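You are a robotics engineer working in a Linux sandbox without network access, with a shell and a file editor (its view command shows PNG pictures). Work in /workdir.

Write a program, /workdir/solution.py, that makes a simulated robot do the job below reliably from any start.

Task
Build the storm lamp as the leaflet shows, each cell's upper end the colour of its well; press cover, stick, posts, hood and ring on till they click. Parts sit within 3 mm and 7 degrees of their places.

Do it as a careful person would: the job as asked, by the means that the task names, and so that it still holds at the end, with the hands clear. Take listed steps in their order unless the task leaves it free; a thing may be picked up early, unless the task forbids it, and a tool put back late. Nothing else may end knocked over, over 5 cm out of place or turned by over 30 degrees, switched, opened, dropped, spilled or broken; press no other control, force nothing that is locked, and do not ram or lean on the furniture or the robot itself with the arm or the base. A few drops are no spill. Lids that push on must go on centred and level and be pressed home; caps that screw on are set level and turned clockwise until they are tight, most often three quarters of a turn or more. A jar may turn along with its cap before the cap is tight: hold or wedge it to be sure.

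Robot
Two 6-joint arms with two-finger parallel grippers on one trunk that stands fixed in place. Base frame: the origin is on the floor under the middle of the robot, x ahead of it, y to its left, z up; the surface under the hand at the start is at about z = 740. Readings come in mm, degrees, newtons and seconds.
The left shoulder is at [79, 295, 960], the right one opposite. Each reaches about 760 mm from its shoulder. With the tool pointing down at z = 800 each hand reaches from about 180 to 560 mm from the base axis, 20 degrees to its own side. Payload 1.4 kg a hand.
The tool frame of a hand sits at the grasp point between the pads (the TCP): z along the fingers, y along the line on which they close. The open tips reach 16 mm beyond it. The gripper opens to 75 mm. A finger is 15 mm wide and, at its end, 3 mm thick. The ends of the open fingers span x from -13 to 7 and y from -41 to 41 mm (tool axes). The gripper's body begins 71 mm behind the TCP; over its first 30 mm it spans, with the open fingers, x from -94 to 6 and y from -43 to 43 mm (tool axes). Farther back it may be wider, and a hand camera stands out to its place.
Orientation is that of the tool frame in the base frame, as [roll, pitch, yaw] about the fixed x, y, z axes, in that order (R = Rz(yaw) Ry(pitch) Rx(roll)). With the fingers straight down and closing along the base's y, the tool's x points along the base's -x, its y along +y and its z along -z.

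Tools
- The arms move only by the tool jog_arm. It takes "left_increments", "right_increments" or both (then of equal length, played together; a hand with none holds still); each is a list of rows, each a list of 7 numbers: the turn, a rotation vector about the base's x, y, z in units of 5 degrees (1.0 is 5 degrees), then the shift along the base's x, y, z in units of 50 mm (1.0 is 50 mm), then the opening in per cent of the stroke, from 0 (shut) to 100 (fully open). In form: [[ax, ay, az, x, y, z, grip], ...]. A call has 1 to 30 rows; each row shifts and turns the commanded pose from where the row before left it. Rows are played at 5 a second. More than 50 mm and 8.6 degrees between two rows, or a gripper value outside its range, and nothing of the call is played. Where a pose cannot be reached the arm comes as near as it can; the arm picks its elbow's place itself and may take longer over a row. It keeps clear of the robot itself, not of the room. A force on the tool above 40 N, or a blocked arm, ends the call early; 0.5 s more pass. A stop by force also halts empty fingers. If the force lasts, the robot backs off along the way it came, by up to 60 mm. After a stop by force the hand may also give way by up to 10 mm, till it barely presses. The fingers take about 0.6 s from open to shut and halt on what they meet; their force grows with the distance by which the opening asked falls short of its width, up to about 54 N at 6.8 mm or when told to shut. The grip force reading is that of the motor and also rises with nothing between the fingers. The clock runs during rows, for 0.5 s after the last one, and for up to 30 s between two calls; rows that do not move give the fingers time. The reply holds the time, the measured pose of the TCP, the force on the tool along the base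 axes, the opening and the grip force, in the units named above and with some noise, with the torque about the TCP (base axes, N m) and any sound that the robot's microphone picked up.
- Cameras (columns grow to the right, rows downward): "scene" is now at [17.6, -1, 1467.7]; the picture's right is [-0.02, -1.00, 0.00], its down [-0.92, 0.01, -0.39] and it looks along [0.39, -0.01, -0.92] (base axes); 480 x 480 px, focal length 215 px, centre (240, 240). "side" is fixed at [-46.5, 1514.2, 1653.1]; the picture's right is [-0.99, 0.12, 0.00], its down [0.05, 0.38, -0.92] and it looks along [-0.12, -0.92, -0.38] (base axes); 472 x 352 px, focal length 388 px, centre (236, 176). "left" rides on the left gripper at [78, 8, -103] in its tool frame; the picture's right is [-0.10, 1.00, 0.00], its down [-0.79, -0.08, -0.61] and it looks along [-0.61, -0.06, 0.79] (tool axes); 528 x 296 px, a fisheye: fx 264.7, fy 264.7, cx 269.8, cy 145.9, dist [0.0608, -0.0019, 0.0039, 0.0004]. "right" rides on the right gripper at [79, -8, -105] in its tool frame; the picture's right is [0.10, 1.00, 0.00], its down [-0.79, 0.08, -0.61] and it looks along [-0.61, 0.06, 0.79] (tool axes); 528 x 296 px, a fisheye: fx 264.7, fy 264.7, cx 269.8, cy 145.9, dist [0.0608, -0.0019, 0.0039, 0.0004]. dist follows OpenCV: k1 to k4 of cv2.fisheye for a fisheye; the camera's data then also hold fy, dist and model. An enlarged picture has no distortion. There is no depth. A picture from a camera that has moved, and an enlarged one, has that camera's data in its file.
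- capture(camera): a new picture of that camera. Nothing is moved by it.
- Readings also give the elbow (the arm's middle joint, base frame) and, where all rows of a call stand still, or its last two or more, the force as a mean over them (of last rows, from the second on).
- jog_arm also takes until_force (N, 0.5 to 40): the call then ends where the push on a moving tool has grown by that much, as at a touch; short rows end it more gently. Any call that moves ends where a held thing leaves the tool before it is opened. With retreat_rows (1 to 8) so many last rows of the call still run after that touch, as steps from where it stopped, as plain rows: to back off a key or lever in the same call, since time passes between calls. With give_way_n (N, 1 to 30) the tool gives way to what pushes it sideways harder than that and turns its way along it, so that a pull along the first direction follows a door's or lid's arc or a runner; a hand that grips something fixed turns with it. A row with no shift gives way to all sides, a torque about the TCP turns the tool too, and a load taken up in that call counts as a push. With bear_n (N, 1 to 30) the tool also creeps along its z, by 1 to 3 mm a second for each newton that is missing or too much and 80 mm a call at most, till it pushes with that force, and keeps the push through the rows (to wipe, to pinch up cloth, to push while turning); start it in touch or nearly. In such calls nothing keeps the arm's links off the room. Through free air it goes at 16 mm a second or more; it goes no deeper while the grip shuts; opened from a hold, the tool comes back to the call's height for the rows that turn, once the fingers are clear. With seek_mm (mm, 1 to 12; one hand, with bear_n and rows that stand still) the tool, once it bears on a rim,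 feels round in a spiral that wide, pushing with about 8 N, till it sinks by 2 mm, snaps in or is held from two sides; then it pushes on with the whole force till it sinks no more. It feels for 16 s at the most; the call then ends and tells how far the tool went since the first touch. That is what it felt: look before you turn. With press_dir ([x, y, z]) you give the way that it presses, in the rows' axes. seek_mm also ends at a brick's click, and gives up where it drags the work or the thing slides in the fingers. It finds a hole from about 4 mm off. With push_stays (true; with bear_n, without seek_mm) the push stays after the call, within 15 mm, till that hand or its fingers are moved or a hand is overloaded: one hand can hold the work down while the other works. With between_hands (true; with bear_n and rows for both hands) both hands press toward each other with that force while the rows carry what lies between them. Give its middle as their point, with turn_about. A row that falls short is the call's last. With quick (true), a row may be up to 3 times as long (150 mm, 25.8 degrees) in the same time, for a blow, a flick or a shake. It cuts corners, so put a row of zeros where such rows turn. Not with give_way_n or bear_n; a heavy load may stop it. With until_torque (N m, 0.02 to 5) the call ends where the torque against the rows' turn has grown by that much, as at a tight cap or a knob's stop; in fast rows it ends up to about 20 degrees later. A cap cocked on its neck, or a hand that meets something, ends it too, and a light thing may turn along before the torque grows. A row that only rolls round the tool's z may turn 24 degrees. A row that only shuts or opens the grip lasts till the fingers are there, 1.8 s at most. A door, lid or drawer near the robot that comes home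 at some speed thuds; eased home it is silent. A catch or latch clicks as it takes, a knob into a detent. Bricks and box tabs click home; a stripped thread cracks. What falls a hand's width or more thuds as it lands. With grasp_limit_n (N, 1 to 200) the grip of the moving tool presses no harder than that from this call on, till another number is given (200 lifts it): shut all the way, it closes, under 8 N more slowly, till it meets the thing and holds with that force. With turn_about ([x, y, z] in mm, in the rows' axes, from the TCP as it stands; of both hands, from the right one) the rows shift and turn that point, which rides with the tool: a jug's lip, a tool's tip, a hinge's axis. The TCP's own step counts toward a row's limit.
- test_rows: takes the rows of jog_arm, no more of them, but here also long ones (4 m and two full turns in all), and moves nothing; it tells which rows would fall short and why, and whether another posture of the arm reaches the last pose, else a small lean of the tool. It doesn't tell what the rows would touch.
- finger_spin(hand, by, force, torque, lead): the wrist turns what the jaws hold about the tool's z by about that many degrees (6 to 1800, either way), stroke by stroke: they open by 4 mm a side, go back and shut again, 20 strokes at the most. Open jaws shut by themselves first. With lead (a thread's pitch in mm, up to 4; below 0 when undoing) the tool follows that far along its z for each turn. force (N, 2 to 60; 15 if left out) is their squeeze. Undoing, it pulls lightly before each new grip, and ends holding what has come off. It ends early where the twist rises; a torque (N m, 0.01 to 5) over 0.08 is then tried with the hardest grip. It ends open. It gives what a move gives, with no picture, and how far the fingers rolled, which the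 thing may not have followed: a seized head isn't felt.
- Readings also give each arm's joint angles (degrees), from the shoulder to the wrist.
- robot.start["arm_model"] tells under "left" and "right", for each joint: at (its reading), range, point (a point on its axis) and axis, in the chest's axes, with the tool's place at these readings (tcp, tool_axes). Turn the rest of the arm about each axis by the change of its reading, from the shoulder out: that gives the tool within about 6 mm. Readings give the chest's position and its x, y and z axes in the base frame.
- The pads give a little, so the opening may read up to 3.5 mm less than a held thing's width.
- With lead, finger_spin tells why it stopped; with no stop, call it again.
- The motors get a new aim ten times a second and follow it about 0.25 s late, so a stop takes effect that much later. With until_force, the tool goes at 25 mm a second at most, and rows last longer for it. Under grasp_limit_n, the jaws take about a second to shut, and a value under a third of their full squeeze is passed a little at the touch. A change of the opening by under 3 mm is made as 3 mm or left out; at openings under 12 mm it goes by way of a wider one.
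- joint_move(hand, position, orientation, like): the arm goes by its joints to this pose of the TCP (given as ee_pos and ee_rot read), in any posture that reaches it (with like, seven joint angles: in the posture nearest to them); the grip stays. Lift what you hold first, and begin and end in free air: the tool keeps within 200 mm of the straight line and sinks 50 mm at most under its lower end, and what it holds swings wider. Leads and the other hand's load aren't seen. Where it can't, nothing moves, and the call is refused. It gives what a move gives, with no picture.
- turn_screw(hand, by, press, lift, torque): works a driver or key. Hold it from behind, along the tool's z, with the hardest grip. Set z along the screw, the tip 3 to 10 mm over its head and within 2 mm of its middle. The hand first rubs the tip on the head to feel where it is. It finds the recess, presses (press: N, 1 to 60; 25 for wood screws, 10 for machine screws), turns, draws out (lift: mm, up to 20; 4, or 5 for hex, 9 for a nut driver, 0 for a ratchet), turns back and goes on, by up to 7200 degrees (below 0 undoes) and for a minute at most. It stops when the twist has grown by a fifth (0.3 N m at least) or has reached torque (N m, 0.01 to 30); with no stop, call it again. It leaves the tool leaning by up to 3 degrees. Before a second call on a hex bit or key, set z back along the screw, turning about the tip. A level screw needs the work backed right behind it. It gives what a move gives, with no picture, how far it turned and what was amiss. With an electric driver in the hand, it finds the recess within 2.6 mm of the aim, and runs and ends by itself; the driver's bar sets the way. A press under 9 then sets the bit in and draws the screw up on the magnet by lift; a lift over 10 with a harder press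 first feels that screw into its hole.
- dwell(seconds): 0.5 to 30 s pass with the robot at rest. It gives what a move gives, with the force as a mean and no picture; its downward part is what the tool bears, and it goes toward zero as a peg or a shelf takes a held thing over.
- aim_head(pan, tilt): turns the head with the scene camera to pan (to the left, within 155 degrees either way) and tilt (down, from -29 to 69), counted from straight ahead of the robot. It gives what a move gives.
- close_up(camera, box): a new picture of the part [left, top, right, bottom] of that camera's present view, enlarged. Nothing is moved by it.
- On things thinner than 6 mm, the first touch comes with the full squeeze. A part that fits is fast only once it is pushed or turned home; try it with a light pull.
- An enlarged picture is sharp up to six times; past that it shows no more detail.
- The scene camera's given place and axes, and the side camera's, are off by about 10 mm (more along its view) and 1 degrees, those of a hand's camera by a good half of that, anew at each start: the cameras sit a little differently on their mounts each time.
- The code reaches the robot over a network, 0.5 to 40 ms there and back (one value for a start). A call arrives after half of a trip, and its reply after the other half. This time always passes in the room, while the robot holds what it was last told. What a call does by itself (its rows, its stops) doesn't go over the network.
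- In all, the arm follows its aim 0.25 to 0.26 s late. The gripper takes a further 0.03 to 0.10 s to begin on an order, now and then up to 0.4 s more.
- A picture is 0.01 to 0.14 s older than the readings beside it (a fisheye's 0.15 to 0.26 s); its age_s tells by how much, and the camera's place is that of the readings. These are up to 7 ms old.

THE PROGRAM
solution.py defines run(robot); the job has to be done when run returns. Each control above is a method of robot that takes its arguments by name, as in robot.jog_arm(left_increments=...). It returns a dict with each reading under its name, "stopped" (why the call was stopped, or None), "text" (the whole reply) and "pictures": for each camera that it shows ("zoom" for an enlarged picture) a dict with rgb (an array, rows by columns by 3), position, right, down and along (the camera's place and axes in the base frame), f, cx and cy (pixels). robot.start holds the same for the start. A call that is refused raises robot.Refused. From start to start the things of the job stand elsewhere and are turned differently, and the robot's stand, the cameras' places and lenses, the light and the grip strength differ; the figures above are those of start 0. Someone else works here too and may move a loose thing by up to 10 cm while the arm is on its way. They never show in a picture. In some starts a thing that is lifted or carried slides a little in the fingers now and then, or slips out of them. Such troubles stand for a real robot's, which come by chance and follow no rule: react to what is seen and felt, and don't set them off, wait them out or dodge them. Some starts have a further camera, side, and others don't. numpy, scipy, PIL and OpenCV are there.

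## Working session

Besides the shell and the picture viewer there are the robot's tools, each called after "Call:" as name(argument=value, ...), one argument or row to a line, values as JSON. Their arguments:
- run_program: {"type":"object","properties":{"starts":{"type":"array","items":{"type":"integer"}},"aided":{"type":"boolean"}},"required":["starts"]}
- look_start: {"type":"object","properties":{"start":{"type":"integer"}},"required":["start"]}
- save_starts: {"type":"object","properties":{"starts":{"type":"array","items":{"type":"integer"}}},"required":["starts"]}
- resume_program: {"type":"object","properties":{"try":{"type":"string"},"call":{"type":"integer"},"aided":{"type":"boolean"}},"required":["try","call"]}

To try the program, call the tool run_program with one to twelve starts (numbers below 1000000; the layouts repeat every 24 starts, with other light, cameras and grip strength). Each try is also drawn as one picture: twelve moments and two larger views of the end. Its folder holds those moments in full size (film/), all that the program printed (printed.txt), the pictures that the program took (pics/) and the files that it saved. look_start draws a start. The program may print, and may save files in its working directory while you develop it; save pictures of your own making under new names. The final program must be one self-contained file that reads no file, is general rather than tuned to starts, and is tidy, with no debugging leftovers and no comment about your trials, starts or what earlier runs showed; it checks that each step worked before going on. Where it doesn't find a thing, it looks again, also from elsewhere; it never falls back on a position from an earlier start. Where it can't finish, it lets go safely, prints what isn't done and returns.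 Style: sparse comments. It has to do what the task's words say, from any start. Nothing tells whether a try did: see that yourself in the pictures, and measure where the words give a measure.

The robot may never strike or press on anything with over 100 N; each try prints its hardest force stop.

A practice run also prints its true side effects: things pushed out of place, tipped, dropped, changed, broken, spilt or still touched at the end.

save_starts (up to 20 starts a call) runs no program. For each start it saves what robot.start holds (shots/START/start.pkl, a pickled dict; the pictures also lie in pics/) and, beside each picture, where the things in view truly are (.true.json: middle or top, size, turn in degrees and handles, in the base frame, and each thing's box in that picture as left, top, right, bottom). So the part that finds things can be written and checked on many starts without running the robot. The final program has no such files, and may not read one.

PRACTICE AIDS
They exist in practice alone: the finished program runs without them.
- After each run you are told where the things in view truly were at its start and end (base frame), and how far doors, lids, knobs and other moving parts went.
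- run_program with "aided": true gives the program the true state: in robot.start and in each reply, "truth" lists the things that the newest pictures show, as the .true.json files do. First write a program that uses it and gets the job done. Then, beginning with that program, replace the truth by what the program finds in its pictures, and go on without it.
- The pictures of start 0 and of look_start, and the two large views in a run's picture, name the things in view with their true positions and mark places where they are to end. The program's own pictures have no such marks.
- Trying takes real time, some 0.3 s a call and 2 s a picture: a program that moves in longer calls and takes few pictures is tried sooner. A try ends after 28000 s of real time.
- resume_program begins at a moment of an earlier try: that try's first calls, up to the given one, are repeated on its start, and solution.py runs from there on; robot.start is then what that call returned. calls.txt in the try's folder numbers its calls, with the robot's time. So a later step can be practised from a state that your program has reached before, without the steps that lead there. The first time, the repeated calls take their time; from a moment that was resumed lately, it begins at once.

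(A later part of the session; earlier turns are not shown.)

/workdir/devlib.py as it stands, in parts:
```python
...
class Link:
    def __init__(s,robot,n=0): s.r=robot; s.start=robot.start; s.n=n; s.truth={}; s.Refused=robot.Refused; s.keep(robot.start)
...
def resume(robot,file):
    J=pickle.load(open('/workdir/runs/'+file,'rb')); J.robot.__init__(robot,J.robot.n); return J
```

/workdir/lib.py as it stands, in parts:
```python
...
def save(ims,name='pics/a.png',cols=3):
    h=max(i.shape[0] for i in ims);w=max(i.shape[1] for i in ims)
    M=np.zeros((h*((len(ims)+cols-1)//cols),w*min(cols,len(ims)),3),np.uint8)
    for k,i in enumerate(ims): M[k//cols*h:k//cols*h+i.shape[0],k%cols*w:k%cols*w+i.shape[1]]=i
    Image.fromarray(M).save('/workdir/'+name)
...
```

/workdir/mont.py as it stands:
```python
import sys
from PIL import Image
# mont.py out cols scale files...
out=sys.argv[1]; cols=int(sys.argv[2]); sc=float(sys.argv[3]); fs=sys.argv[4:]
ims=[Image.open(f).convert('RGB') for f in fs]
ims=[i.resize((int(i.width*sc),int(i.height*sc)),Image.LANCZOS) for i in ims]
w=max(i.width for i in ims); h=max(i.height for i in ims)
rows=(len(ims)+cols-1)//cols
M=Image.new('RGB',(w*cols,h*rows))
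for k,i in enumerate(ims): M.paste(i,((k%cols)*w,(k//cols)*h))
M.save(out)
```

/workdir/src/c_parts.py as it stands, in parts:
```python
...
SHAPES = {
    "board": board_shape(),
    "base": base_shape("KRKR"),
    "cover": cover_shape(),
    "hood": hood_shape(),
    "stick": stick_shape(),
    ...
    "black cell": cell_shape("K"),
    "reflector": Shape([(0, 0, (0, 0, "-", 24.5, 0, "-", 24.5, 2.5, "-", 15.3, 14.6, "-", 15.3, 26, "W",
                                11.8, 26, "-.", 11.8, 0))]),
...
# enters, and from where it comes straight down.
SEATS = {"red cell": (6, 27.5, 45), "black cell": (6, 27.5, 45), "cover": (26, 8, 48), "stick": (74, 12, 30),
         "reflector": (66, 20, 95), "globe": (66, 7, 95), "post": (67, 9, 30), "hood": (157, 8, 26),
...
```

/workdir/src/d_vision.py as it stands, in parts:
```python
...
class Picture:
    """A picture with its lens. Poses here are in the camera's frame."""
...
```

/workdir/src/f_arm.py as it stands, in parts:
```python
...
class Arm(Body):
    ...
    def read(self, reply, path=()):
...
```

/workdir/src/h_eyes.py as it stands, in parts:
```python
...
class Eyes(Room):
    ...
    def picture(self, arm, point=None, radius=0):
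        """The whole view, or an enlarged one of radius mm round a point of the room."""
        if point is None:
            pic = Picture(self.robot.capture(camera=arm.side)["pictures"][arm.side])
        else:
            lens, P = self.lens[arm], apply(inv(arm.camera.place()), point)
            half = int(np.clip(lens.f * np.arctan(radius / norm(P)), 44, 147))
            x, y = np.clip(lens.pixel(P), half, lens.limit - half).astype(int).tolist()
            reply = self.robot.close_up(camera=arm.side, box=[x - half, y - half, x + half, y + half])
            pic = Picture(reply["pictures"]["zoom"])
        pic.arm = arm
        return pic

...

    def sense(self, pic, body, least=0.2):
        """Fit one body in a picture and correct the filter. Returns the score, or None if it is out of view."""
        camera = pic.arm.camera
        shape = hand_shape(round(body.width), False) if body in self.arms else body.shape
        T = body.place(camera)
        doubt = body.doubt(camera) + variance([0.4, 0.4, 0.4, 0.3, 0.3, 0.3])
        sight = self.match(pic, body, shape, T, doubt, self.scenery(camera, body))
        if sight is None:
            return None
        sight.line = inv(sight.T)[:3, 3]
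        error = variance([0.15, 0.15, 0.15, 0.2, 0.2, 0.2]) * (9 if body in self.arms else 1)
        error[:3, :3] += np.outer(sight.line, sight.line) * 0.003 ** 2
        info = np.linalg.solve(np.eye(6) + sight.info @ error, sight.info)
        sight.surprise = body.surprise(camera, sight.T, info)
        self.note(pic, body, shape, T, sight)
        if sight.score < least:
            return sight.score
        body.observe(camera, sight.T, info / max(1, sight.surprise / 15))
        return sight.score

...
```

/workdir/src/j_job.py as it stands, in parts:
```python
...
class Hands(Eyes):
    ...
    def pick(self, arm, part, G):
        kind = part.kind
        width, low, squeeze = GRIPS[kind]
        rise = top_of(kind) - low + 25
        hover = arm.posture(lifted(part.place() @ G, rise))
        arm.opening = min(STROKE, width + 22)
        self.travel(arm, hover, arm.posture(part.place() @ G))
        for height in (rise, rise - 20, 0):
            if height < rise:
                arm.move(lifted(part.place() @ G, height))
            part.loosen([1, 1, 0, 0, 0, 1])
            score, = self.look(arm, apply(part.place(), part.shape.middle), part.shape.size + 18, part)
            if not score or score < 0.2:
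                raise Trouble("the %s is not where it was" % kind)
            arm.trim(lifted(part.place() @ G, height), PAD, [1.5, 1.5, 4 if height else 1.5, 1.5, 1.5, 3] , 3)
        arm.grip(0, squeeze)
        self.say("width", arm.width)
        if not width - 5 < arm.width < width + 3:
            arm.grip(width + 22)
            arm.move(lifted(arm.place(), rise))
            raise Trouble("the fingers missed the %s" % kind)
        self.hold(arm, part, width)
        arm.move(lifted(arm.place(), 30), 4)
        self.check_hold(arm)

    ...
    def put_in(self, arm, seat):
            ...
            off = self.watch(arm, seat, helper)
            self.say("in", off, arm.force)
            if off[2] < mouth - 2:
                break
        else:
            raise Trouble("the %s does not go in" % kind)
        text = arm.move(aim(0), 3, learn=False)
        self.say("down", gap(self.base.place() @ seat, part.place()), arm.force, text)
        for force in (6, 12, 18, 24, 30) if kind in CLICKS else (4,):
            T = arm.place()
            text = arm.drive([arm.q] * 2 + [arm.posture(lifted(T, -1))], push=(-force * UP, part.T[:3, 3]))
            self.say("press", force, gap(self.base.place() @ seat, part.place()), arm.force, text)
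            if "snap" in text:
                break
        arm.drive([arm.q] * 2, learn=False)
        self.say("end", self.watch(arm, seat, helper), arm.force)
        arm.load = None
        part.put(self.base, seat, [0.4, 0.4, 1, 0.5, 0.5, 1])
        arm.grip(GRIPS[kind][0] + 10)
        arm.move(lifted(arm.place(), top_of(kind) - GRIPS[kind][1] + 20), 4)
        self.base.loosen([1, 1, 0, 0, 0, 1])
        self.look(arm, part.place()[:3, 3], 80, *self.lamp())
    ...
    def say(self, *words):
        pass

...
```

Call:
resume_program(
  try="020_start0",
  call=247,
  aided=true,
)

```text
start 0: the program crashed; ended at 429 s after 65 calls; force stops 1, the hardest at 41 N; side effects: sl mirror is still touched; picture: runs/021_start0/film.png
truly, at the start (base frame, mm): lamp base middle [274.0, 5.0, 757.0], turned 101.0 degrees; lamp cell middle [433.0, -7.0, 765.0], turned -90.0 degrees; lamp cell middle [361.0, 38.0, 765.0], turned 112.0 degrees; lamp cell middle [215.0, 120.0, 770.0], turned 90.0 degrees; lamp cell middle [280.0, 120.0, 770.0], turned 90.0 degrees; reflector middle [318.0, -307.0, 753.0], turned 77.0 degrees; clear globe middle [406.0, -291.0, 784.0], turned -83.0 degrees; cell cover middle [221.0, -185.0, 770.0], turned -137.0 degrees; light stick middle [415.0, 200.0, 781.0], turned -90.0 degrees; guard post middle [350.0, 200.0, 798.0], turned -90.0 degrees; guard post middle [350.0, 120.0, 798.0], turned -90.0 degrees; lamp hood middle [391.0, -139.0, 756.0], turned -43.0 degrees; carrying ring middle [230.0, 290.0, 748.0], turned 51.0 degrees; lamp parts board middle [315.0, 160.0, 749.0], turned -90.0 degrees; cross divider middle [314.0, 485.0, 782.0], turned -90.0 degrees; cross divider middle [262.0, 485.0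, 782.0], turned -90.0 degrees
truly, at the end (base frame, mm): lamp base middle [274.0, 5.0, 757.0], turned 100.0 degrees; lamp cell middle [258.0, -17.0, 771.0], turned -170.0 degrees; lamp cell middle [287.0, 26.0, 771.0], turned 113.0 degrees; lamp cell middle [251.0, 19.0, 771.0], turned 83.0 degrees; lamp cell middle [295.0, -10.0, 771.0], turned 86.0 degrees; reflector middle [320.0, -308.0, 783.0], turned 77.0 degrees; clear globe middle [406.0, -291.0, 784.0], turned -83.0 degrees; cell cover middle [273.0, 5.0, 796.0], turned 99.0 degrees; light stick middle [273.0, 5.0, 854.0], turned -66.0 degrees; guard post middle [350.0, 200.0, 798.0], turned -90.0 degrees; guard post middle [350.0, 120.0, 798.0], turned -90.0 degrees; lamp hood middle [391.0, -139.0, 756.0], turned -43.0 degrees; carrying ring middle [230.0, 290.0, 748.0], turned 51.0 degrees; lamp parts board middle [315.0, 160.0, 749.0], turned -90.0 degrees; skimming bowl leaflet middle [576.0, -435.0, 873.0], turned 90.0 degrees; storm lamp leaflet middle [574.0, 2.0, 873.0], turned -90.0 degrees
Traceback (most recent call last):
  File "solution.py", line 5, in run
    steps(j,5,10)
    ~~~~~^^^^^^^^
  File "/workdir/dev1.py", line 24, in steps
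    j.mark('s%d'%i); j.fit(p,*seats); j.versus(p,j.base)
                     ~~~~~^^^^^^^^^^
  File "/tmp/_lamp_1000.py", line 1307, in fit
    self.pick(arm, part, G)
    ~~~~~~~~~^^^^^^^^^^^^^^
  File "/tmp/_lamp_1000.py", line 1225, in pick
    self.check_hold(arm)
    ~~~~~~~~~~~~~~~^^^^^
  File "/tmp/_lamp_1000.py", line 1241, in check_hold
    raise Trouble("the %s is not in the fingers" % part.kind)
lib.Trouble: the reflector is not in the fingers
```

```bash
cd /workdir; cut -c1-240 runs/021_start0/log.txt | tail -100 | grep -v 'cell score'; cd runs/021_start0/ov; python /workdir/mont.py /workdir/pics/a.png 4 0.75 $(ls | tail -12)
```

```text
247 ===== s5 t=1
247 plan stick 0.60
    250 l stick score 0.45 n 343 sur 7 [ 6.   4.2  2.8  0.3 -0.6 -0.2]
    253 l stick score 0.44 n 353 sur 1 [ 0.  -0.9  0.2 -0.1 -0.1  0. ]
    256 l stick score 0.45 n 364 sur 0 [ 0.2  0.6 -0.   0.  -0.  -0. ]
258 width 14.80
    260 l stick score 0.43 n 396 sur 0 [-0.   0.3  1.3  0.3 -0.1 -0.2]
    263 l stick score 0.45 n 396 sur 0 [-0.  -0.1 -0.  -0.1 -0.   0.1]
    266 l base score 0.00 n 0 sur 0 [0. 0. 0. 0. 0. 0.]
    266 l cover score 0.43 n 955 sur 1 [-1.8 -0.9 -0.2 -0.3  0.1 -0.1]
    266 l stick score 0.49 n 277 sur 0 [ 0.1  0.  -0.1 -0.   0.1 -0. ]
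    267 r base score 0.30 n 35 sur 2 [ 1.   3.1 -0.7  0.4 -0.1  0.1]
    267 r cover score 0.29 n 906 sur 2 [-0.2 -0.2 -0.7 -0.1  0.2 -0.1]
    267 r stick score 0.33 n 146 sur 1 [ 0.1  0.1  0.4  0.3 -0.1 -0.1]
267 high [ 1.4 -0.8 38.2 -0.1 -1.7  0.1]
    270 l base score 0.33 n 106 sur 1 [ 0.  -0.1  0.6 -0.1  0.7  0. ]
    270 l cover score 0.40 n 1165 sur 2 [ 0.5 -0.  -0.3  0.  -0.1  0.2]
    270 l stick score 0.50 n 318 sur 1 [-0.1 -0.1 -0.1 -0.1  0.1  0. ]
    271 r base score 0.34 n 27 sur 8 [-0.6 -0.5  0.6  0.2 -0.  -0. ]
    271 r cover score 0.30 n 1061 sur 13 [-0.  -0.7  0.2 -0.   0.1 -0.1]
    271 r stick score 0.33 n 227 sur 8 [ 1.   0.3  0.2  0.1  0.2 -0.1]
271 over [-0.9 -0.8 12.2 -0.4  0.1 -0. ]
    274 l base score 0.50 n 58 sur 5 [-0.9  0.4  0.8 -0.1  0.1 -0. ]
    274 l cover score 0.40 n 1137 sur 0 [ 0.  -0.  -0.3  0.1 -0.  -0. ]
    274 l stick score 0.50 n 316 sur 0 [-0.2 -0.   0.2 -0.1  0.1  0. ]
    275 r base score 0.31 n 31 sur 10 [-0.9 -0.5  0.3  0.1 -0.1  0.3]
    275 r cover score 0.30 n 1058 sur 24 [-0.2 -0.8  0.5 -0.   0.1 -0.1]
    275 r stick score 0.34 n 201 sur 19 [ 0.4  0.7  0.9  0.1  0.3 -0.1]
275 over [-0.1  0.8 14.9 -0.2 -0.3 -1.5]
    281 l base score 0.46 n 56 sur 0 [-0.2  0.1  0.5 -0.   0.  -0. ]
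    281 l cover score 0.41 n 1141 sur 1 [ 0.1 -0.1 -0.4  0.1 -0.  -0. ]
    281 l stick score 0.49 n 317 sur 0 [-0.2 -0.   0.2 -0.   0.1 -0. ]
    282 r base score 0.03 n 24 sur 0 [-0.  -0.1 -0.   0.  -0.   0. ]
    282 r cover score 0.30 n 1067 sur 113 [-0.5 -1.7  0.8 -0.1  0.1 -0.1]
    282 r stick score 0.32 n 208 sur 65 [ 1.   1.2  1.2 -0.   0.1 -0. ]
282 over [ 0.9  0.5 14.3 -0.4 -0.5 -0.8]
    287 l base score 0.40 n 104 sur 8 [ 0.   0.2  0.3 -0.8  1.  -0. ]
    287 l cover score 0.41 n 1155 sur 2 [-0.   0.2 -0.5  0.1 -0.1  0.4]
    287 l stick score 0.51 n 300 sur 0 [-0.1 -0.1 -0.1 -0.1  0.1  0. ]
    288 r base score 0.03 n 47 sur 0 [-0.2 -0.1 -0.1 -0.  -0.  -0. ]
    288 r cover score 0.29 n 1043 sur 47 [-0.5 -2.4  1.1 -0.2  0.1 -0.2]
    288 r stick score 0.35 n 198 sur 20 [ 1.6  0.5  1.2  0.1 -0.3 -0. ]
288 in [-0.6  0.   9.6 -0.2 -0.4 -0.2] [0.8 0.  4.4]
289 down [-0.5 -0.2  7.4 -0.1 -0.4  0.1] [0.8 1.3 7.8] 
290 press 6 [-0.7 -0.2  6.7 -0.1 -0.4  0.1] [0.6 0.2 9.5] 
291 press 12 [-0.1 -0.1  4.7 -0.  -0.6  0.1] [ 1.5 -0.9 16.1] heard: snap
    293 l base score 0.57 n 49 sur 1 [-0.6  0.   0.9  0.1  0.2 -0. ]
    293 l cover score 0.40 n 1124 sur 1 [-0.1  0.1  0.2  0.   0.   0.1]
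    293 l stick score 0.54 n 284 sur 1 [-0.2 -0.2 -0.1 -0.1  0.1 -0. ]
    294 r base score 0.29 n 52 sur 24 [-1.3 -1.   0.3  0.3 -0.2 -0.1]
    294 r cover score 0.30 n 1022 sur 37 [-0.6 -0.8  1.3 -0.2  0.  -0.3]
    294 r stick score 0.34 n 197 sur 20 [ 1.2  0.4  1.1 -0.1  0.1 -0. ]
294 end [-0.6  0.1  5.  -0.  -0.5  0.1] [ 1.6 -1.4  2.6]
    297 l base score 0.59 n 25 sur 0 [-0.6  0.1  0.5 -0.   0.1 -0. ]
    297 l cover score 0.42 n 947 sur 2 [-0.   0.   1.  -0.1  0.1  0.1]
    297 l stick score 0.50 n 271 sur 13 [-1.2 -0.2  5.8 -0.  -0.7 -0. ]
297 left at [ 0.2  0.1  2.5 -0.2 -0.1 -0. ]
297 TRUE stick [273.   5. 819.] -66.00 est-true [ 0.1 -0.6 -2.3]
297 TRUE base [273.    4.8 740. ] 100.00 est-true [-0.1 -0.2  0.2]
297 ===== s6 t=8
297 plan reflector 0.51
    300 r reflector score 0.34 n 372 sur 36 [-4.9  7.6  4.5 -1.  -1.4 -0.6]
    303 r reflector score 0.29 n 367 sur 8 [-1.6  1.1  1.8 -0.1 -0.6 -0.1]
    308 r reflector score 0.28 n 373 sur 2 [ 0.9  0.   0.6  0.2 -0.1  0. ]
310 width 30.40
    312 r reflector score 0.20 n 399 sur 1 [ 0.7 -1.5  0.  -0.9 -1.3 -0.5]
```

View /workdir/pics/a.png

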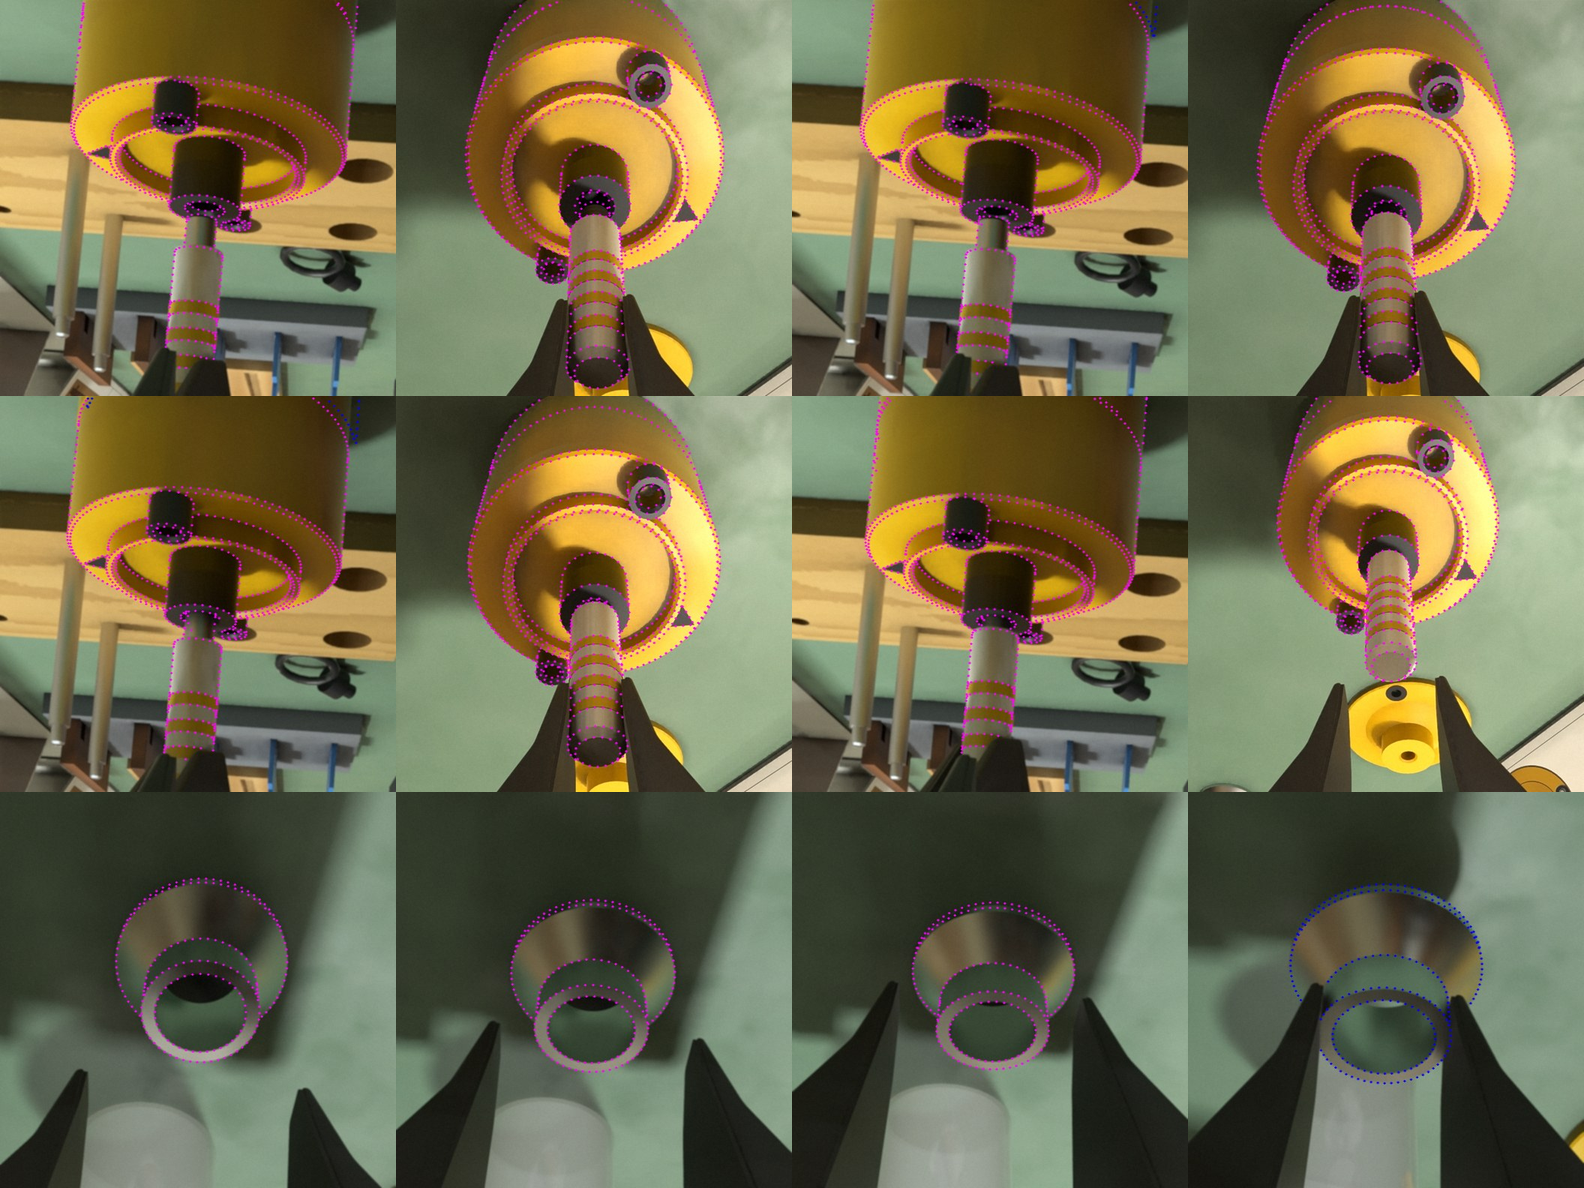

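```bash
cd /workdir; ls runs/021_start0/pics | tr '\n' ' '; sed -n 260,296p runs/021_start0/calls.txt | grep close | tr '\n' ';'
```

```text
287_zoom.json 287_zoom.png 290_zoom.json 290_zoom.png 293_zoom.json 293_zoom.png 296_zoom.json 296_zoom.png 301_zoom.json 301_zoom.png 304_zoom.json 304_zoom.png 307_zoom.json 307_zoom.png 308_zoom.json 308_zoom.png 311_zoom.json 311_zoom.png 312_zoom.json 312_zoom.png 316_zoom.json 316_zoom.png 317_zoom.json 317_zoom.png 323_zoom.json 323_zoom.png 324_zoom.json 324_zoom.png 329_zoom.json 329_zoom.png 330_zoom.json 330_zoom.png 336_zoom.json 336_zoom.png 337_zoom.json 337_zoom.png 340_zoom.json 340_zoom.png 343_zoom.json 343_zoom.png 346_zoom.json 346_zoom.png 352_zoom.json 352_zoom.png 356_zoom.json 356_zoom.png 260 360.9 s close_up;263 366.5 s close_up;266 371.9 s close_up;267 372.6 s close_up;270 376.4 s close_up;271 376.9 s close_up;274 379.9 s close_up;275 380.3 s close_up;281 387.4 s close_up;282 387.8 s close_up;287 394.1 s close_up;288 394.6 s close_up;293 401.4 s close_up;294 401.8 s close_up;
```

```bash
cd /workdir; python - <<'E'
from PIL import Image
ims=[Image.open('runs/021_start0/pics/%d_zoom.png'%k) for k in (308,324,337)]
M=Image.new('RGB',(1500,700))
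for i,im in enumerate(ims): M.paste(im.crop((190,190,340,400)).resize((500,700),Image.BICUBIC),(500*i,0))
M.save('pics/a.png')
E
```

```text
(no output)
```

View /workdir/pics/a.png

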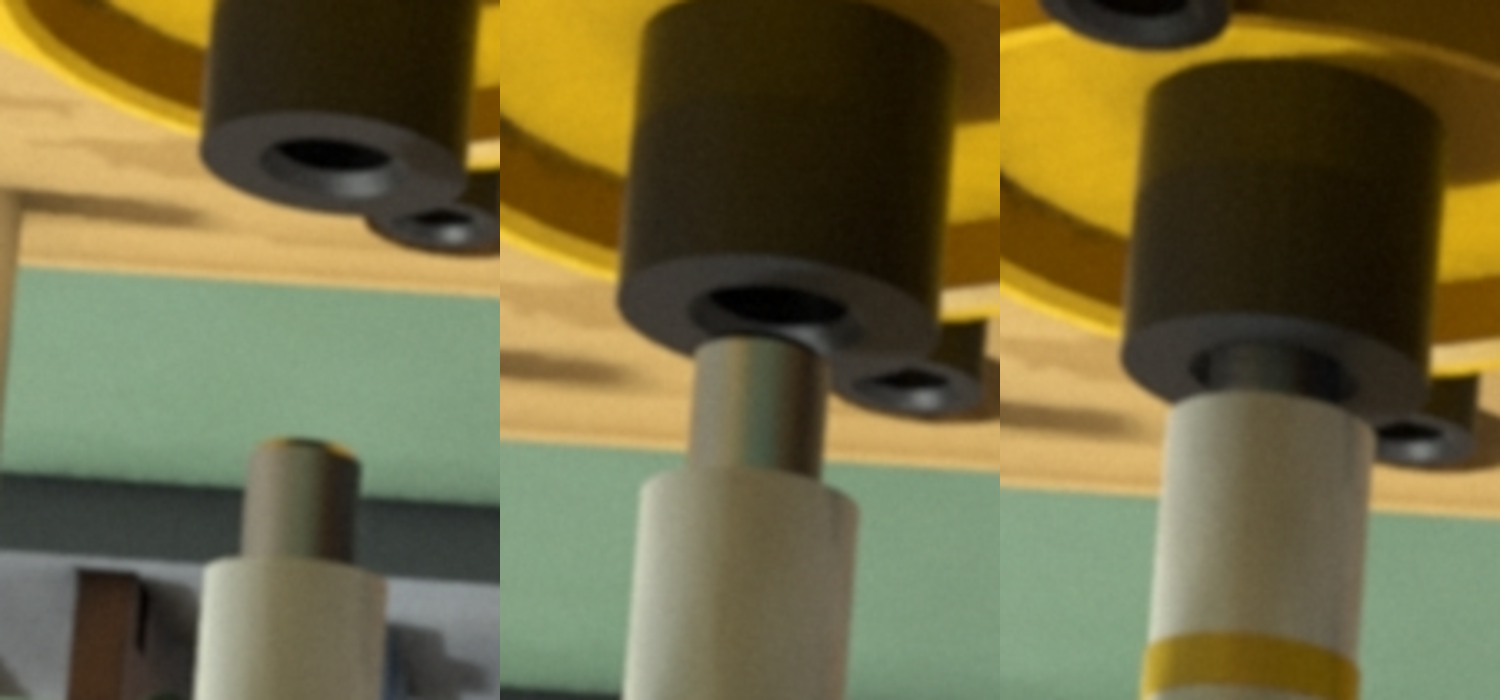

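```bash
cd /workdir; python - <<'E'
s=open('src/h_eyes.py').read()
s=s.replace('''        if point is None:
            pic = Picture(self.robot.capture(camera=arm.side)["pictures"][arm.side])
        else:''','''        if point is None:
            reply = self.robot.capture(camera=arm.side)
        else:''')
s=s.replace('''            pic = Picture(reply["pictures"]["zoom"])
        pic.arm = arm''','''        if arm.side + "_ee_pos" in reply:
            for one in self.arms:
                q0=one.q
                one.read(reply)
                if np.abs(one.q-q0).max()>0.03: self.say("creep",one.side,(one.q-q0)*10)
        pic = Picture(reply["pictures"][arm.side if point is None else "zoom"])
        self.say('cam',gap(arm.read_pose@arm.mount,pic.read))
        pic.arm = arm''')
open('src/h_eyes.py','w').write(s)
s=open('src/j_job.py').read()
s=s.replace('''            if "snap" in text:
                break''','''            if "snap" in text and kind=='cover':
                break''').replace("score < 0.2","score < 0.13").replace("(6, 12, 18, 24, 30)","(6, 12, 18, 24)")
open('src/j_job.py','w').write(s)
s=open('src/h_eyes.py').read().replace("least=0.2","least=0.13"); open('src/h_eyes.py','w').write(s)
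s=open('src/c_parts.py').read().replace('15.3, 26, "W",','15.3, 26, "-",').replace('"stick": (74, 12, 30)','"stick": (79, 7, 25)'); open('src/c_parts.py','w').write(s)
s=open('devlib.py').read()
s=s.replace("J.robot.__init__(robot,J.robot.n); return J","J.robot.__init__(robot,J.robot.n)\n    for p in J.parts: p.shape=SHAPES[p.kind] if p.kind!='base' else p.shape\n    return J")
open('devlib.py','w').write(s)
E
```

```text
(no output)
```

Call:
resume_program(
  try="020_start0",
  call=247,
  aided=true,
)

```text
start 0: the program crashed; ended at 512 s after 136 calls; force stops 0; side effects: sl mirror is still touched; picture: runs/022_start0/film.png
truly, at the start (base frame, mm): lamp base middle [274.0, 5.0, 757.0], turned 101.0 degrees; lamp cell middle [433.0, -7.0, 765.0], turned -90.0 degrees; lamp cell middle [361.0, 38.0, 765.0], turned 112.0 degrees; lamp cell middle [215.0, 120.0, 770.0], turned 90.0 degrees; lamp cell middle [280.0, 120.0, 770.0], turned 90.0 degrees; reflector middle [318.0, -307.0, 753.0], turned 77.0 degrees; clear globe middle [406.0, -291.0, 784.0], turned -83.0 degrees; cell cover middle [221.0, -185.0, 770.0], turned -137.0 degrees; light stick middle [415.0, 200.0, 781.0], turned -90.0 degrees; guard post middle [350.0, 200.0, 798.0], turned -90.0 degrees; guard post middle [350.0, 120.0, 798.0], turned -90.0 degrees; lamp hood middle [391.0, -139.0, 756.0], turned -43.0 degrees; carrying ring middle [230.0, 290.0, 748.0], turned 51.0 degrees; lamp parts board middle [315.0, 160.0, 749.0], turned -90.0 degrees; cross divider middle [314.0, 485.0, 782.0], turned -90.0 degrees; cross divider middle [262.0, 485.0, 782.0], turned -90.0 degrees
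truly, at the end (base frame, mm): lamp base middle [274.0, 4.0, 757.0], turned 100.0 degrees; reflector middle [276.0, 8.0, 838.0], turned 117.0 degrees; clear globe middle [406.0, -291.0, 784.0], turned -83.0 degrees; cell cover middle [273.0, 4.0, 796.0], turned 102.0 degrees; light stick middle [273.0, 6.0, 850.0], turned -67.0 degrees; guard post middle [350.0, 200.0, 798.0], turned -90.0 degrees; guard post middle [350.0, 120.0, 798.0], turned -90.0 degrees; lamp hood middle [391.0, -139.0, 756.0], turned -43.0 degrees; carrying ring middle [230.0, 290.0, 748.0], turned 51.0 degrees; lamp parts board middle [315.0, 160.0, 749.0], turned -90.0 degrees; storm lamp leaflet middle [574.0, 2.0, 873.0], turned -90.0 degrees; cross divider middle [262.0, 485.0, 782.0], turned -90.0 degrees; cross divider middle [210.0, 485.0, 782.0], turned -90.0 degrees; cross divider middle [314.0, 485.0, 782.0], turned -90.0 degrees; short drying block middle [320.0, 485.0, 749.0], turned -90.0 degrees; short mould wall middle [370.0, 485.0, 771.0], turned -90.0 degrees
Traceback (most recent call last):
  File "solution.py", line 5, in run
    steps(j,5,10)
    ~~~~~^^^^^^^^
  File "/workdir/dev1.py", line 24, in steps
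    j.mark('s%d'%i); j.fit(p,*seats); j.versus(p,j.base)
                     ~~~~~^^^^^^^^^^
  File "/tmp/_lamp_1000.py", line 1314, in fit
    self.put_in(arm, seat)
    ~~~~~~~~~~~^^^^^^^^^^^
  File "/tmp/_lamp_1000.py", line 1289, in put_in
    raise Trouble("the %s does not go in" % kind)
lib.Trouble: the reflector does not go in
```

```bash
cd /workdir; cut -c1-200 runs/022_start0/log.txt | grep -v 'cell score\|base score\| cam ' | head -120; grep ' cam ' runs/022_start0/log.txt | head -8
```

```text
247 ===== s5 t=0
247 plan stick 0.60
    250 l stick score 0.45 n 343 sur 5 [ 6.   3.6  2.4  0.2 -0.4 -0.2]
    253 l stick score 0.45 n 351 sur 1 [ 0.2 -0.9  0.3 -0.2 -0.2 -0. ]
    256 l stick score 0.44 n 364 sur 0 [-0.4  0.3  0.1 -0.1  0.   0. ]
258 width 14.80
    260 l stick score 0.44 n 398 sur 0 [-0.1  0.1  1.2  0.1 -0.  -0.1]
    263 l stick score 0.48 n 403 sur 0 [-0.2  0.   0.3  0.1 -0.  -0.1]
    266 l cover score 0.43 n 1001 sur 2 [ 0.4 -0.1 -0.9 -0.1 -0.1 -0. ]
    266 l stick score 0.50 n 303 sur 0 [ 0.1  0.  -0.1 -0.   0.   0. ]
    267 r cover score 0.30 n 981 sur 1 [-0.3 -0.1 -0.7 -0.1  0.1 -0.1]
    267 r stick score 0.35 n 203 sur 1 [ 0.5  0.1 -0.4  0.3  0.2 -0.1]
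267 high [-3.6 -3.7 21.2 -0.8  0.3 -0.4]
    271 l cover score 0.41 n 1144 sur 2 [ 0.3 -0.1 -0.5  0.  -0.1  0.2]
    271 l stick score 0.51 n 322 sur 0 [-0.2 -0.1  0.  -0.   0.2 -0. ]
    272 r cover score 0.30 n 1057 sur 13 [-0.3 -0.6  0.4 -0.   0.1 -0.1]
    272 r stick score 0.34 n 231 sur 11 [ 1.2  0.2  0.5 -0.   0.2 -0. ]
272 over [-1.2 -1.2  7.3 -0.3  0.1 -0.2]
    278 l cover score 0.41 n 1121 sur 0 [ 0.1  0.1 -0.   0.1 -0.  -0.1]
    278 l stick score 0.49 n 326 sur 0 [-0.2 -0.   0.1 -0.   0.1 -0. ]
    279 r cover score 0.30 n 1051 sur 60 [ 0.2 -1.4  0.3 -0.1  0.1 -0.1]
    279 r stick score 0.33 n 207 sur 38 [ 0.8  1.1  0.5  0.1  0.2 -0.1]
279 over [-0.7  0.3  9.9  0.  -0.3 -1.9]
    283 l cover score 0.41 n 1123 sur 1 [-0.1 -0.1 -0.   0.1  0.1 -0.1]
    283 l stick score 0.50 n 324 sur 1 [-0.3 -0.1  0.1 -0.   0.1 -0. ]
    284 r cover score 0.30 n 1048 sur 87 [ 0.  -1.6  0.6 -0.1  0.  -0.1]
    284 r stick score 0.35 n 208 sur 45 [ 0.8  1.1  0.9  0.   0.1 -0. ]
284 over [-0.3  0.   9.7 -0.1 -0.4 -1.5]
    286 l cover score 0.41 n 1128 sur 2 [-0.2 -0.1 -0.9  0.2 -0.1  0.5]
    286 l stick score 0.51 n 303 sur 1 [ 0.7  0.2 -0.   0.3 -0.8 -0. ]
    287 r cover score 0.29 n 1044 sur 26 [ 1.1 -0.9  0.5 -0.2  0.1 -0.2]
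    287 r stick score 0.36 n 206 sur 12 [ 1.   0.3  1.   0.  -0.2 -0. ]
287 in [-0.7 -0.   4.5  0.3 -1.  -0.5] [-0.5  2.2  3.8]
288 down [-1.2 -0.4  2.7  0.1 -0.3 -0.1] [-3.8  5.7  1.2] 
289 press 6 [-2.3 -0.6  1.7  0.1 -0.2 -0.1] [ 2.6 -3.   9.5] 
290 press 12 [-2.5 -0.7  0.8  0.1 -0.2 -0.1] [ 0.3 -0.4 14.2] 
291 press 18 [-2.7 -0.7 -4.8  0.   0.1 -0.1] [ 0.9 -0.6 19.4] heard: snap, snap
292 press 24 [-5.  -1.4 -8.7 -0.   0.7 -0.2] [-0.3  1.6 25.8] 
    294 l cover score 0.37 n 1055 sur 2 [-0.5  0.  -0.7 -0.1 -0.1  0.1]
    294 l stick score 0.51 n 266 sur 56 [ 2.2  0.4 -0.1  0.5 -2.2  0. ]
    295 r cover score 0.26 n 984 sur 48 [-0.9 -1.1  0.8 -0.2  0.1 -0. ]
    295 r stick score 0.34 n 196 sur 62 [ 1.7  1.5  1.1  0.6 -0.8 -0. ]
295 end [-2.3 -0.4 -4.5  0.2 -0.3 -0.1] [0.7 0.9 3.4]
    298 l cover score 0.42 n 923 sur 12 [-0.2  0.   0.7 -0.1  0.   3.4]
    298 l stick score 0.31 n 265 sur 6 [-0.5 -0.1  3.4  0.2 -1.8 -0. ]
298 left at [ 0.1 -0.   0.6  0.  -0.5 -0. ]
298 TRUE stick [272.   5. 815.] -67.00 est-true [ 0.6 -1.7  4.9]
298 TRUE base [273.    3.8 740. ] 100.00 est-true [-0.5 -0.4  0.2]
298 ===== s6 t=8
298 plan reflector 0.36
    301 r reflector score 0.33 n 376 sur 38 [-5.6  7.6  4.7 -1.2 -1.3 -0.6]
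    304 r reflector score 0.29 n 367 sur 15 [ 0.7  0.3  1.3 -0.5 -1.3 -0.1]
    309 r reflector score 0.26 n 380 sur 2 [-0.4  1.3  0.6  0.3 -0.1 -0. ]
310 width 30.40
    312 r reflector score 0.23 n 396 sur 2 [ 0.8 -1.4 -0.7 -0.1 -1.3 -0.7]
    317 r reflector score 0.24 n 400 sur 5 [-0.  -0.3 -3.4 -1.1 -0.5  0.2]
    320 r cover score 0.31 n 570 sur 3 [-0.6  0.1  1.7 -0.1 -0.1  0.3]
    320 r stick score 0.47 n 70 sur 24 [ 0.6 -1.6 -0.5  0.7 -1.1  0. ]
    320 r reflector score 0.27 n 234 sur 0 [ 0.1 -0.2 -0.3  0.1  0.2  0.1]
    321 l cover score 0.41 n 661 sur 3 [-0.3 -0.3 -0.3  0.1  0.1 -0.3]
    321 l stick score 0.17 n 203 sur 6 [-0.1  0.2 -0.8  0.6 -0.7 -0. ]
    321 l reflector score 0.21 n 68 sur 12 [-0.1 -1.2 -2.5  0.3  0.3  0.1]
321 high [-2.9 -2.6 88.5 -0.6 -0.1 -0.4]
    328 r cover score 0.32 n 762 sur 5 [-0.1 -0.1 -1.7  0.   0.1  0. ]
    328 r stick score 0.28 n 264 sur 56 [-0.3 -0.8 -2.4  0.8 -1.   0. ]
    328 r reflector score 0.27 n 277 sur 9 [-0.6  0.8  1.8 -0.6  0.2  0.3]
    329 l cover score 0.40 n 977 sur 41 [ 0.8 -1.5  0.6  0.1  0.1  0.1]
    329 l stick score 0.12 n 116 sur 8 [ 0.3  0.8 -0.3 -0.1 -0.  -0. ]
    329 l reflector score 0.10 n 279 sur 32 [-0.1 -1.6 -1.2  0.9 -0.2 -0.2]
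329 over [-2.7  1.2 24.5  0.2  0.1 -0.2]
    332 r cover score 0.31 n 803 sur 2 [ 0.1 -0.  -0.   0.2 -0.2 -0.2]
    332 r stick score 0.31 n 256 sur 31 [-0.3 -0.2 -2.1  0.5 -1.   0. ]
    332 r reflector score 0.27 n 278 sur 6 [-0.5  0.6  1.5 -0.4  0.1  0.1]
    333 l cover score 0.40 n 956 sur 47 [ 1.1 -1.5  0.7  0.1  0.1  0.1]
    333 l stick score 0.10 n 83 sur 0 [ 0.   0.1 -0.2  0.  -0.  -0. ]
    333 l reflector score 0.06 n 280 sur 10 [ 0.6  0.2 -1.  -0.1  0.1  0. ]
333 over [-1.1  0.1 23.3  0.  -0.2 -2.9]
    339 r cover score 0.32 n 806 sur 3 [-0.4 -0.1  0.2  0.2 -0.1 -0. ]
    339 r stick score 0.31 n 261 sur 17 [ 0.2 -0.1 -1.5  0.3 -0.9  0. ]
    339 r reflector score 0.28 n 277 sur 3 [-0.3  0.4  1.  -0.3  0.1  0.1]
    340 l cover score 0.39 n 958 sur 82 [ 1.3 -1.9  0.8  0.1  0.1  0.2]
    340 l stick score 0.09 n 104 sur 3 [ 0.3  0.5 -0.1  0.   0.1 -0. ]
    340 l reflector score 0.05 n 277 sur 5 [-0.4  0.   0.8 -0.1 -0.1 -0. ]
340 over [ 1.1  0.4 23.6  0.2 -0.9 -0.7]
    347 r cover score 0.32 n 809 sur 2 [-0.2 -0.1 -0.7  0.2 -0.  -0.1]
    347 r stick score 0.32 n 263 sur 16 [-0.1 -0.  -1.7  0.2 -0.8 -0. ]
    347 r reflector score 0.28 n 277 sur 5 [-0.5  0.6  1.3 -0.3  0.3  0.1]
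    348 l cover score 0.39 n 953 sur 19 [ 2.  -1.5  0.7  0.1  0.   0.3]
    348 l stick score 0.15 n 101 sur 11 [ 0.3  1.   0.2 -0.  -0.  -0. ]
    348 l reflector score 0.07 n 279 sur 17 [ 0.4 -0.5 -1.7 -0.7  0.5  0.1]
348 in [ 0.  -0.1 23.3 -0.3 -0.4 -0.2] [0.4 0.6 7.5]
    350 r cover score 0.32 n 800 sur 3 [-0.3  0.2  1.1  0.1 -0.1 -0.1]
    350 r stick score 0.33 n 258 sur 9 [-0.2 -0.1 -0.9  0.1 -0.8 -0. ]
    350 r reflector score 0.28 n 273 sur 3 [-0.4  0.7  1.   0.2  0.2  0. ]
    351 l cover score 0.39 n 936 sur 4 [ 1.1 -0.5  0.5  0.   0.   0.2]
    351 l stick score 0.16 n 96 sur 6 [ 0.2  0.7  0.2  0.  -0.   0. ]
    351 l reflector score 0.06 n 276 sur 20 [ 0.7  0.1 -1.6 -0.2 -0.1  0. ]
351 over [-0.1 -0.1 23.9 -0.  -0.2  0.1]
    353 r cover score 0.31 n 820 sur 1 [-0.2  0.   0.2  0.2 -0.2 -0.2]
    353 r stick score 0.34 n 262 sur 4 [-0.1  0.1 -1.2 -0.1 -0.5  0. ]
    353 r reflector score 0.27 n 277 sur 13 [-0.9  1.7  0.9  3.2  1.7 -0. ]
    354 l cover score 0.38 n 932 sur 3 [ 0.7 -0.5  0.4 -0.   0.   0.3]
    354 l stick score 0.19 n 95 sur 12 [ 0.2  0.5  0.1 -0.5  0.3 -0. ]
    354 l reflector score 0.06 n 277 sur 16 [ 0.5  0.8 -0.7  0.1 -0.4 -0.1]
354 in [-0.1 -0.4 22.6  2.4  1.1  0. ] [ 2.7  2.5 10.1]
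    356 r cover score 0.32 n 804 sur 3 [-0.4  0.1  1.1 -0.  -0.2 -0.1]
    356 r stick score 0.32 n 254 sur 4 [-0.1 -0.2 -0.7 -0.2 -0.3  0. ]
    356 r reflector score 0.26 n 275 sur 5 [-0.4  0.8  0.7  0.9  0.4 -0. ]
    357 l cover score 0.39 n 923 sur 1 [ 0.6 -0.2  0.3 -0.1  0.   0.2]
    357 l stick score 0.15 n 108 sur 9 [ 0.3  0.5  0.1 -0.3  0.2 -0. ]
    357 l reflector score 0.06 n 274 sur 28 [ 0.7  0.1 -1.9 -0.1  0.3  0. ]
357 over [-0.4  0.1 23.6  0.5  0.3 -0.3]
    359 r cover score 0.32 n 804 sur 3 [-0.3  0.2  0.9  0.2 -0.2 -0.1]
    359 r stick score 0.33 n 253 sur 2 [ 0.  -0.2 -0.4 -0.2 -0.2  0. ]
    359 r reflector score 0.27 n 277 sur 2 [-0.3  0.5  0.6  0.5  0.2 -0. ]
    360 l cover score 0.39 n 922 sur 1 [ 0.3 -0.1  0.1 -0.1  0.   0.1]
    360 l stick score 0.16 n 106 sur 8 [ 0.2  0.4 -0.  -0.3  0.2 -0. ]
    360 l reflector score 0.06 n 271 sur 29 [ 0.6  0.8 -1.1  0.2  0.1 -0. ]
360 over [-0.2  0.2 23.6  0.7  0.3 -0.7]
    362 r cover score 0.31 n 801 sur 2 [-0.3  0.2  0.7  0.2 -0.2 -0.1]
250 cam [ 0.3  0.5  0.7 -0.  -0.1 -0. ]
253 cam [ 0.5  0.4  0.7 -0.  -0.1  0. ]
256 cam [ 0.6  0.3  0.5 -0.1 -0.1 -0. ]
260 cam [ 0.7  0.5  0.7 -0.1 -0.1  0. ]
263 cam [ 0.3  0.3  1.  -0.  -0.1 -0. ]
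266 cam [ 0.1 -0.5  0.9  0.1 -0.1 -0. ]
267 cam [ 0.7  0.4  0.2 -0.1  0.1  0.1]
271 cam [ 0.3  0.1  0.5  0.  -0.1  0. ]
```

```bash
cd /workdir; cat runs/022_start0/pics/$(ls runs/022_start0/pics | grep json | head -1); cd runs/022_start0/ov; python /workdir/mont.py /workdir/pics/a.png 3 1 0317.jpg 0321.jpg 0329.jpg 0347.jpg 0348.jpg $(ls | tail -1); ls /workdir/pics | head -50
```

```text
{"position": [281.7, 63.9, 972.5], "right": [0.9979, 0.0071, -0.0647], "down": [0.0356, -0.8917, 0.4512], "along": [-0.0544, -0.4526, -0.89], "f": 710.1, "cx": 250.4, "cy": 418.2, "age_s": 0.197}a.png
b.png
c.png
```

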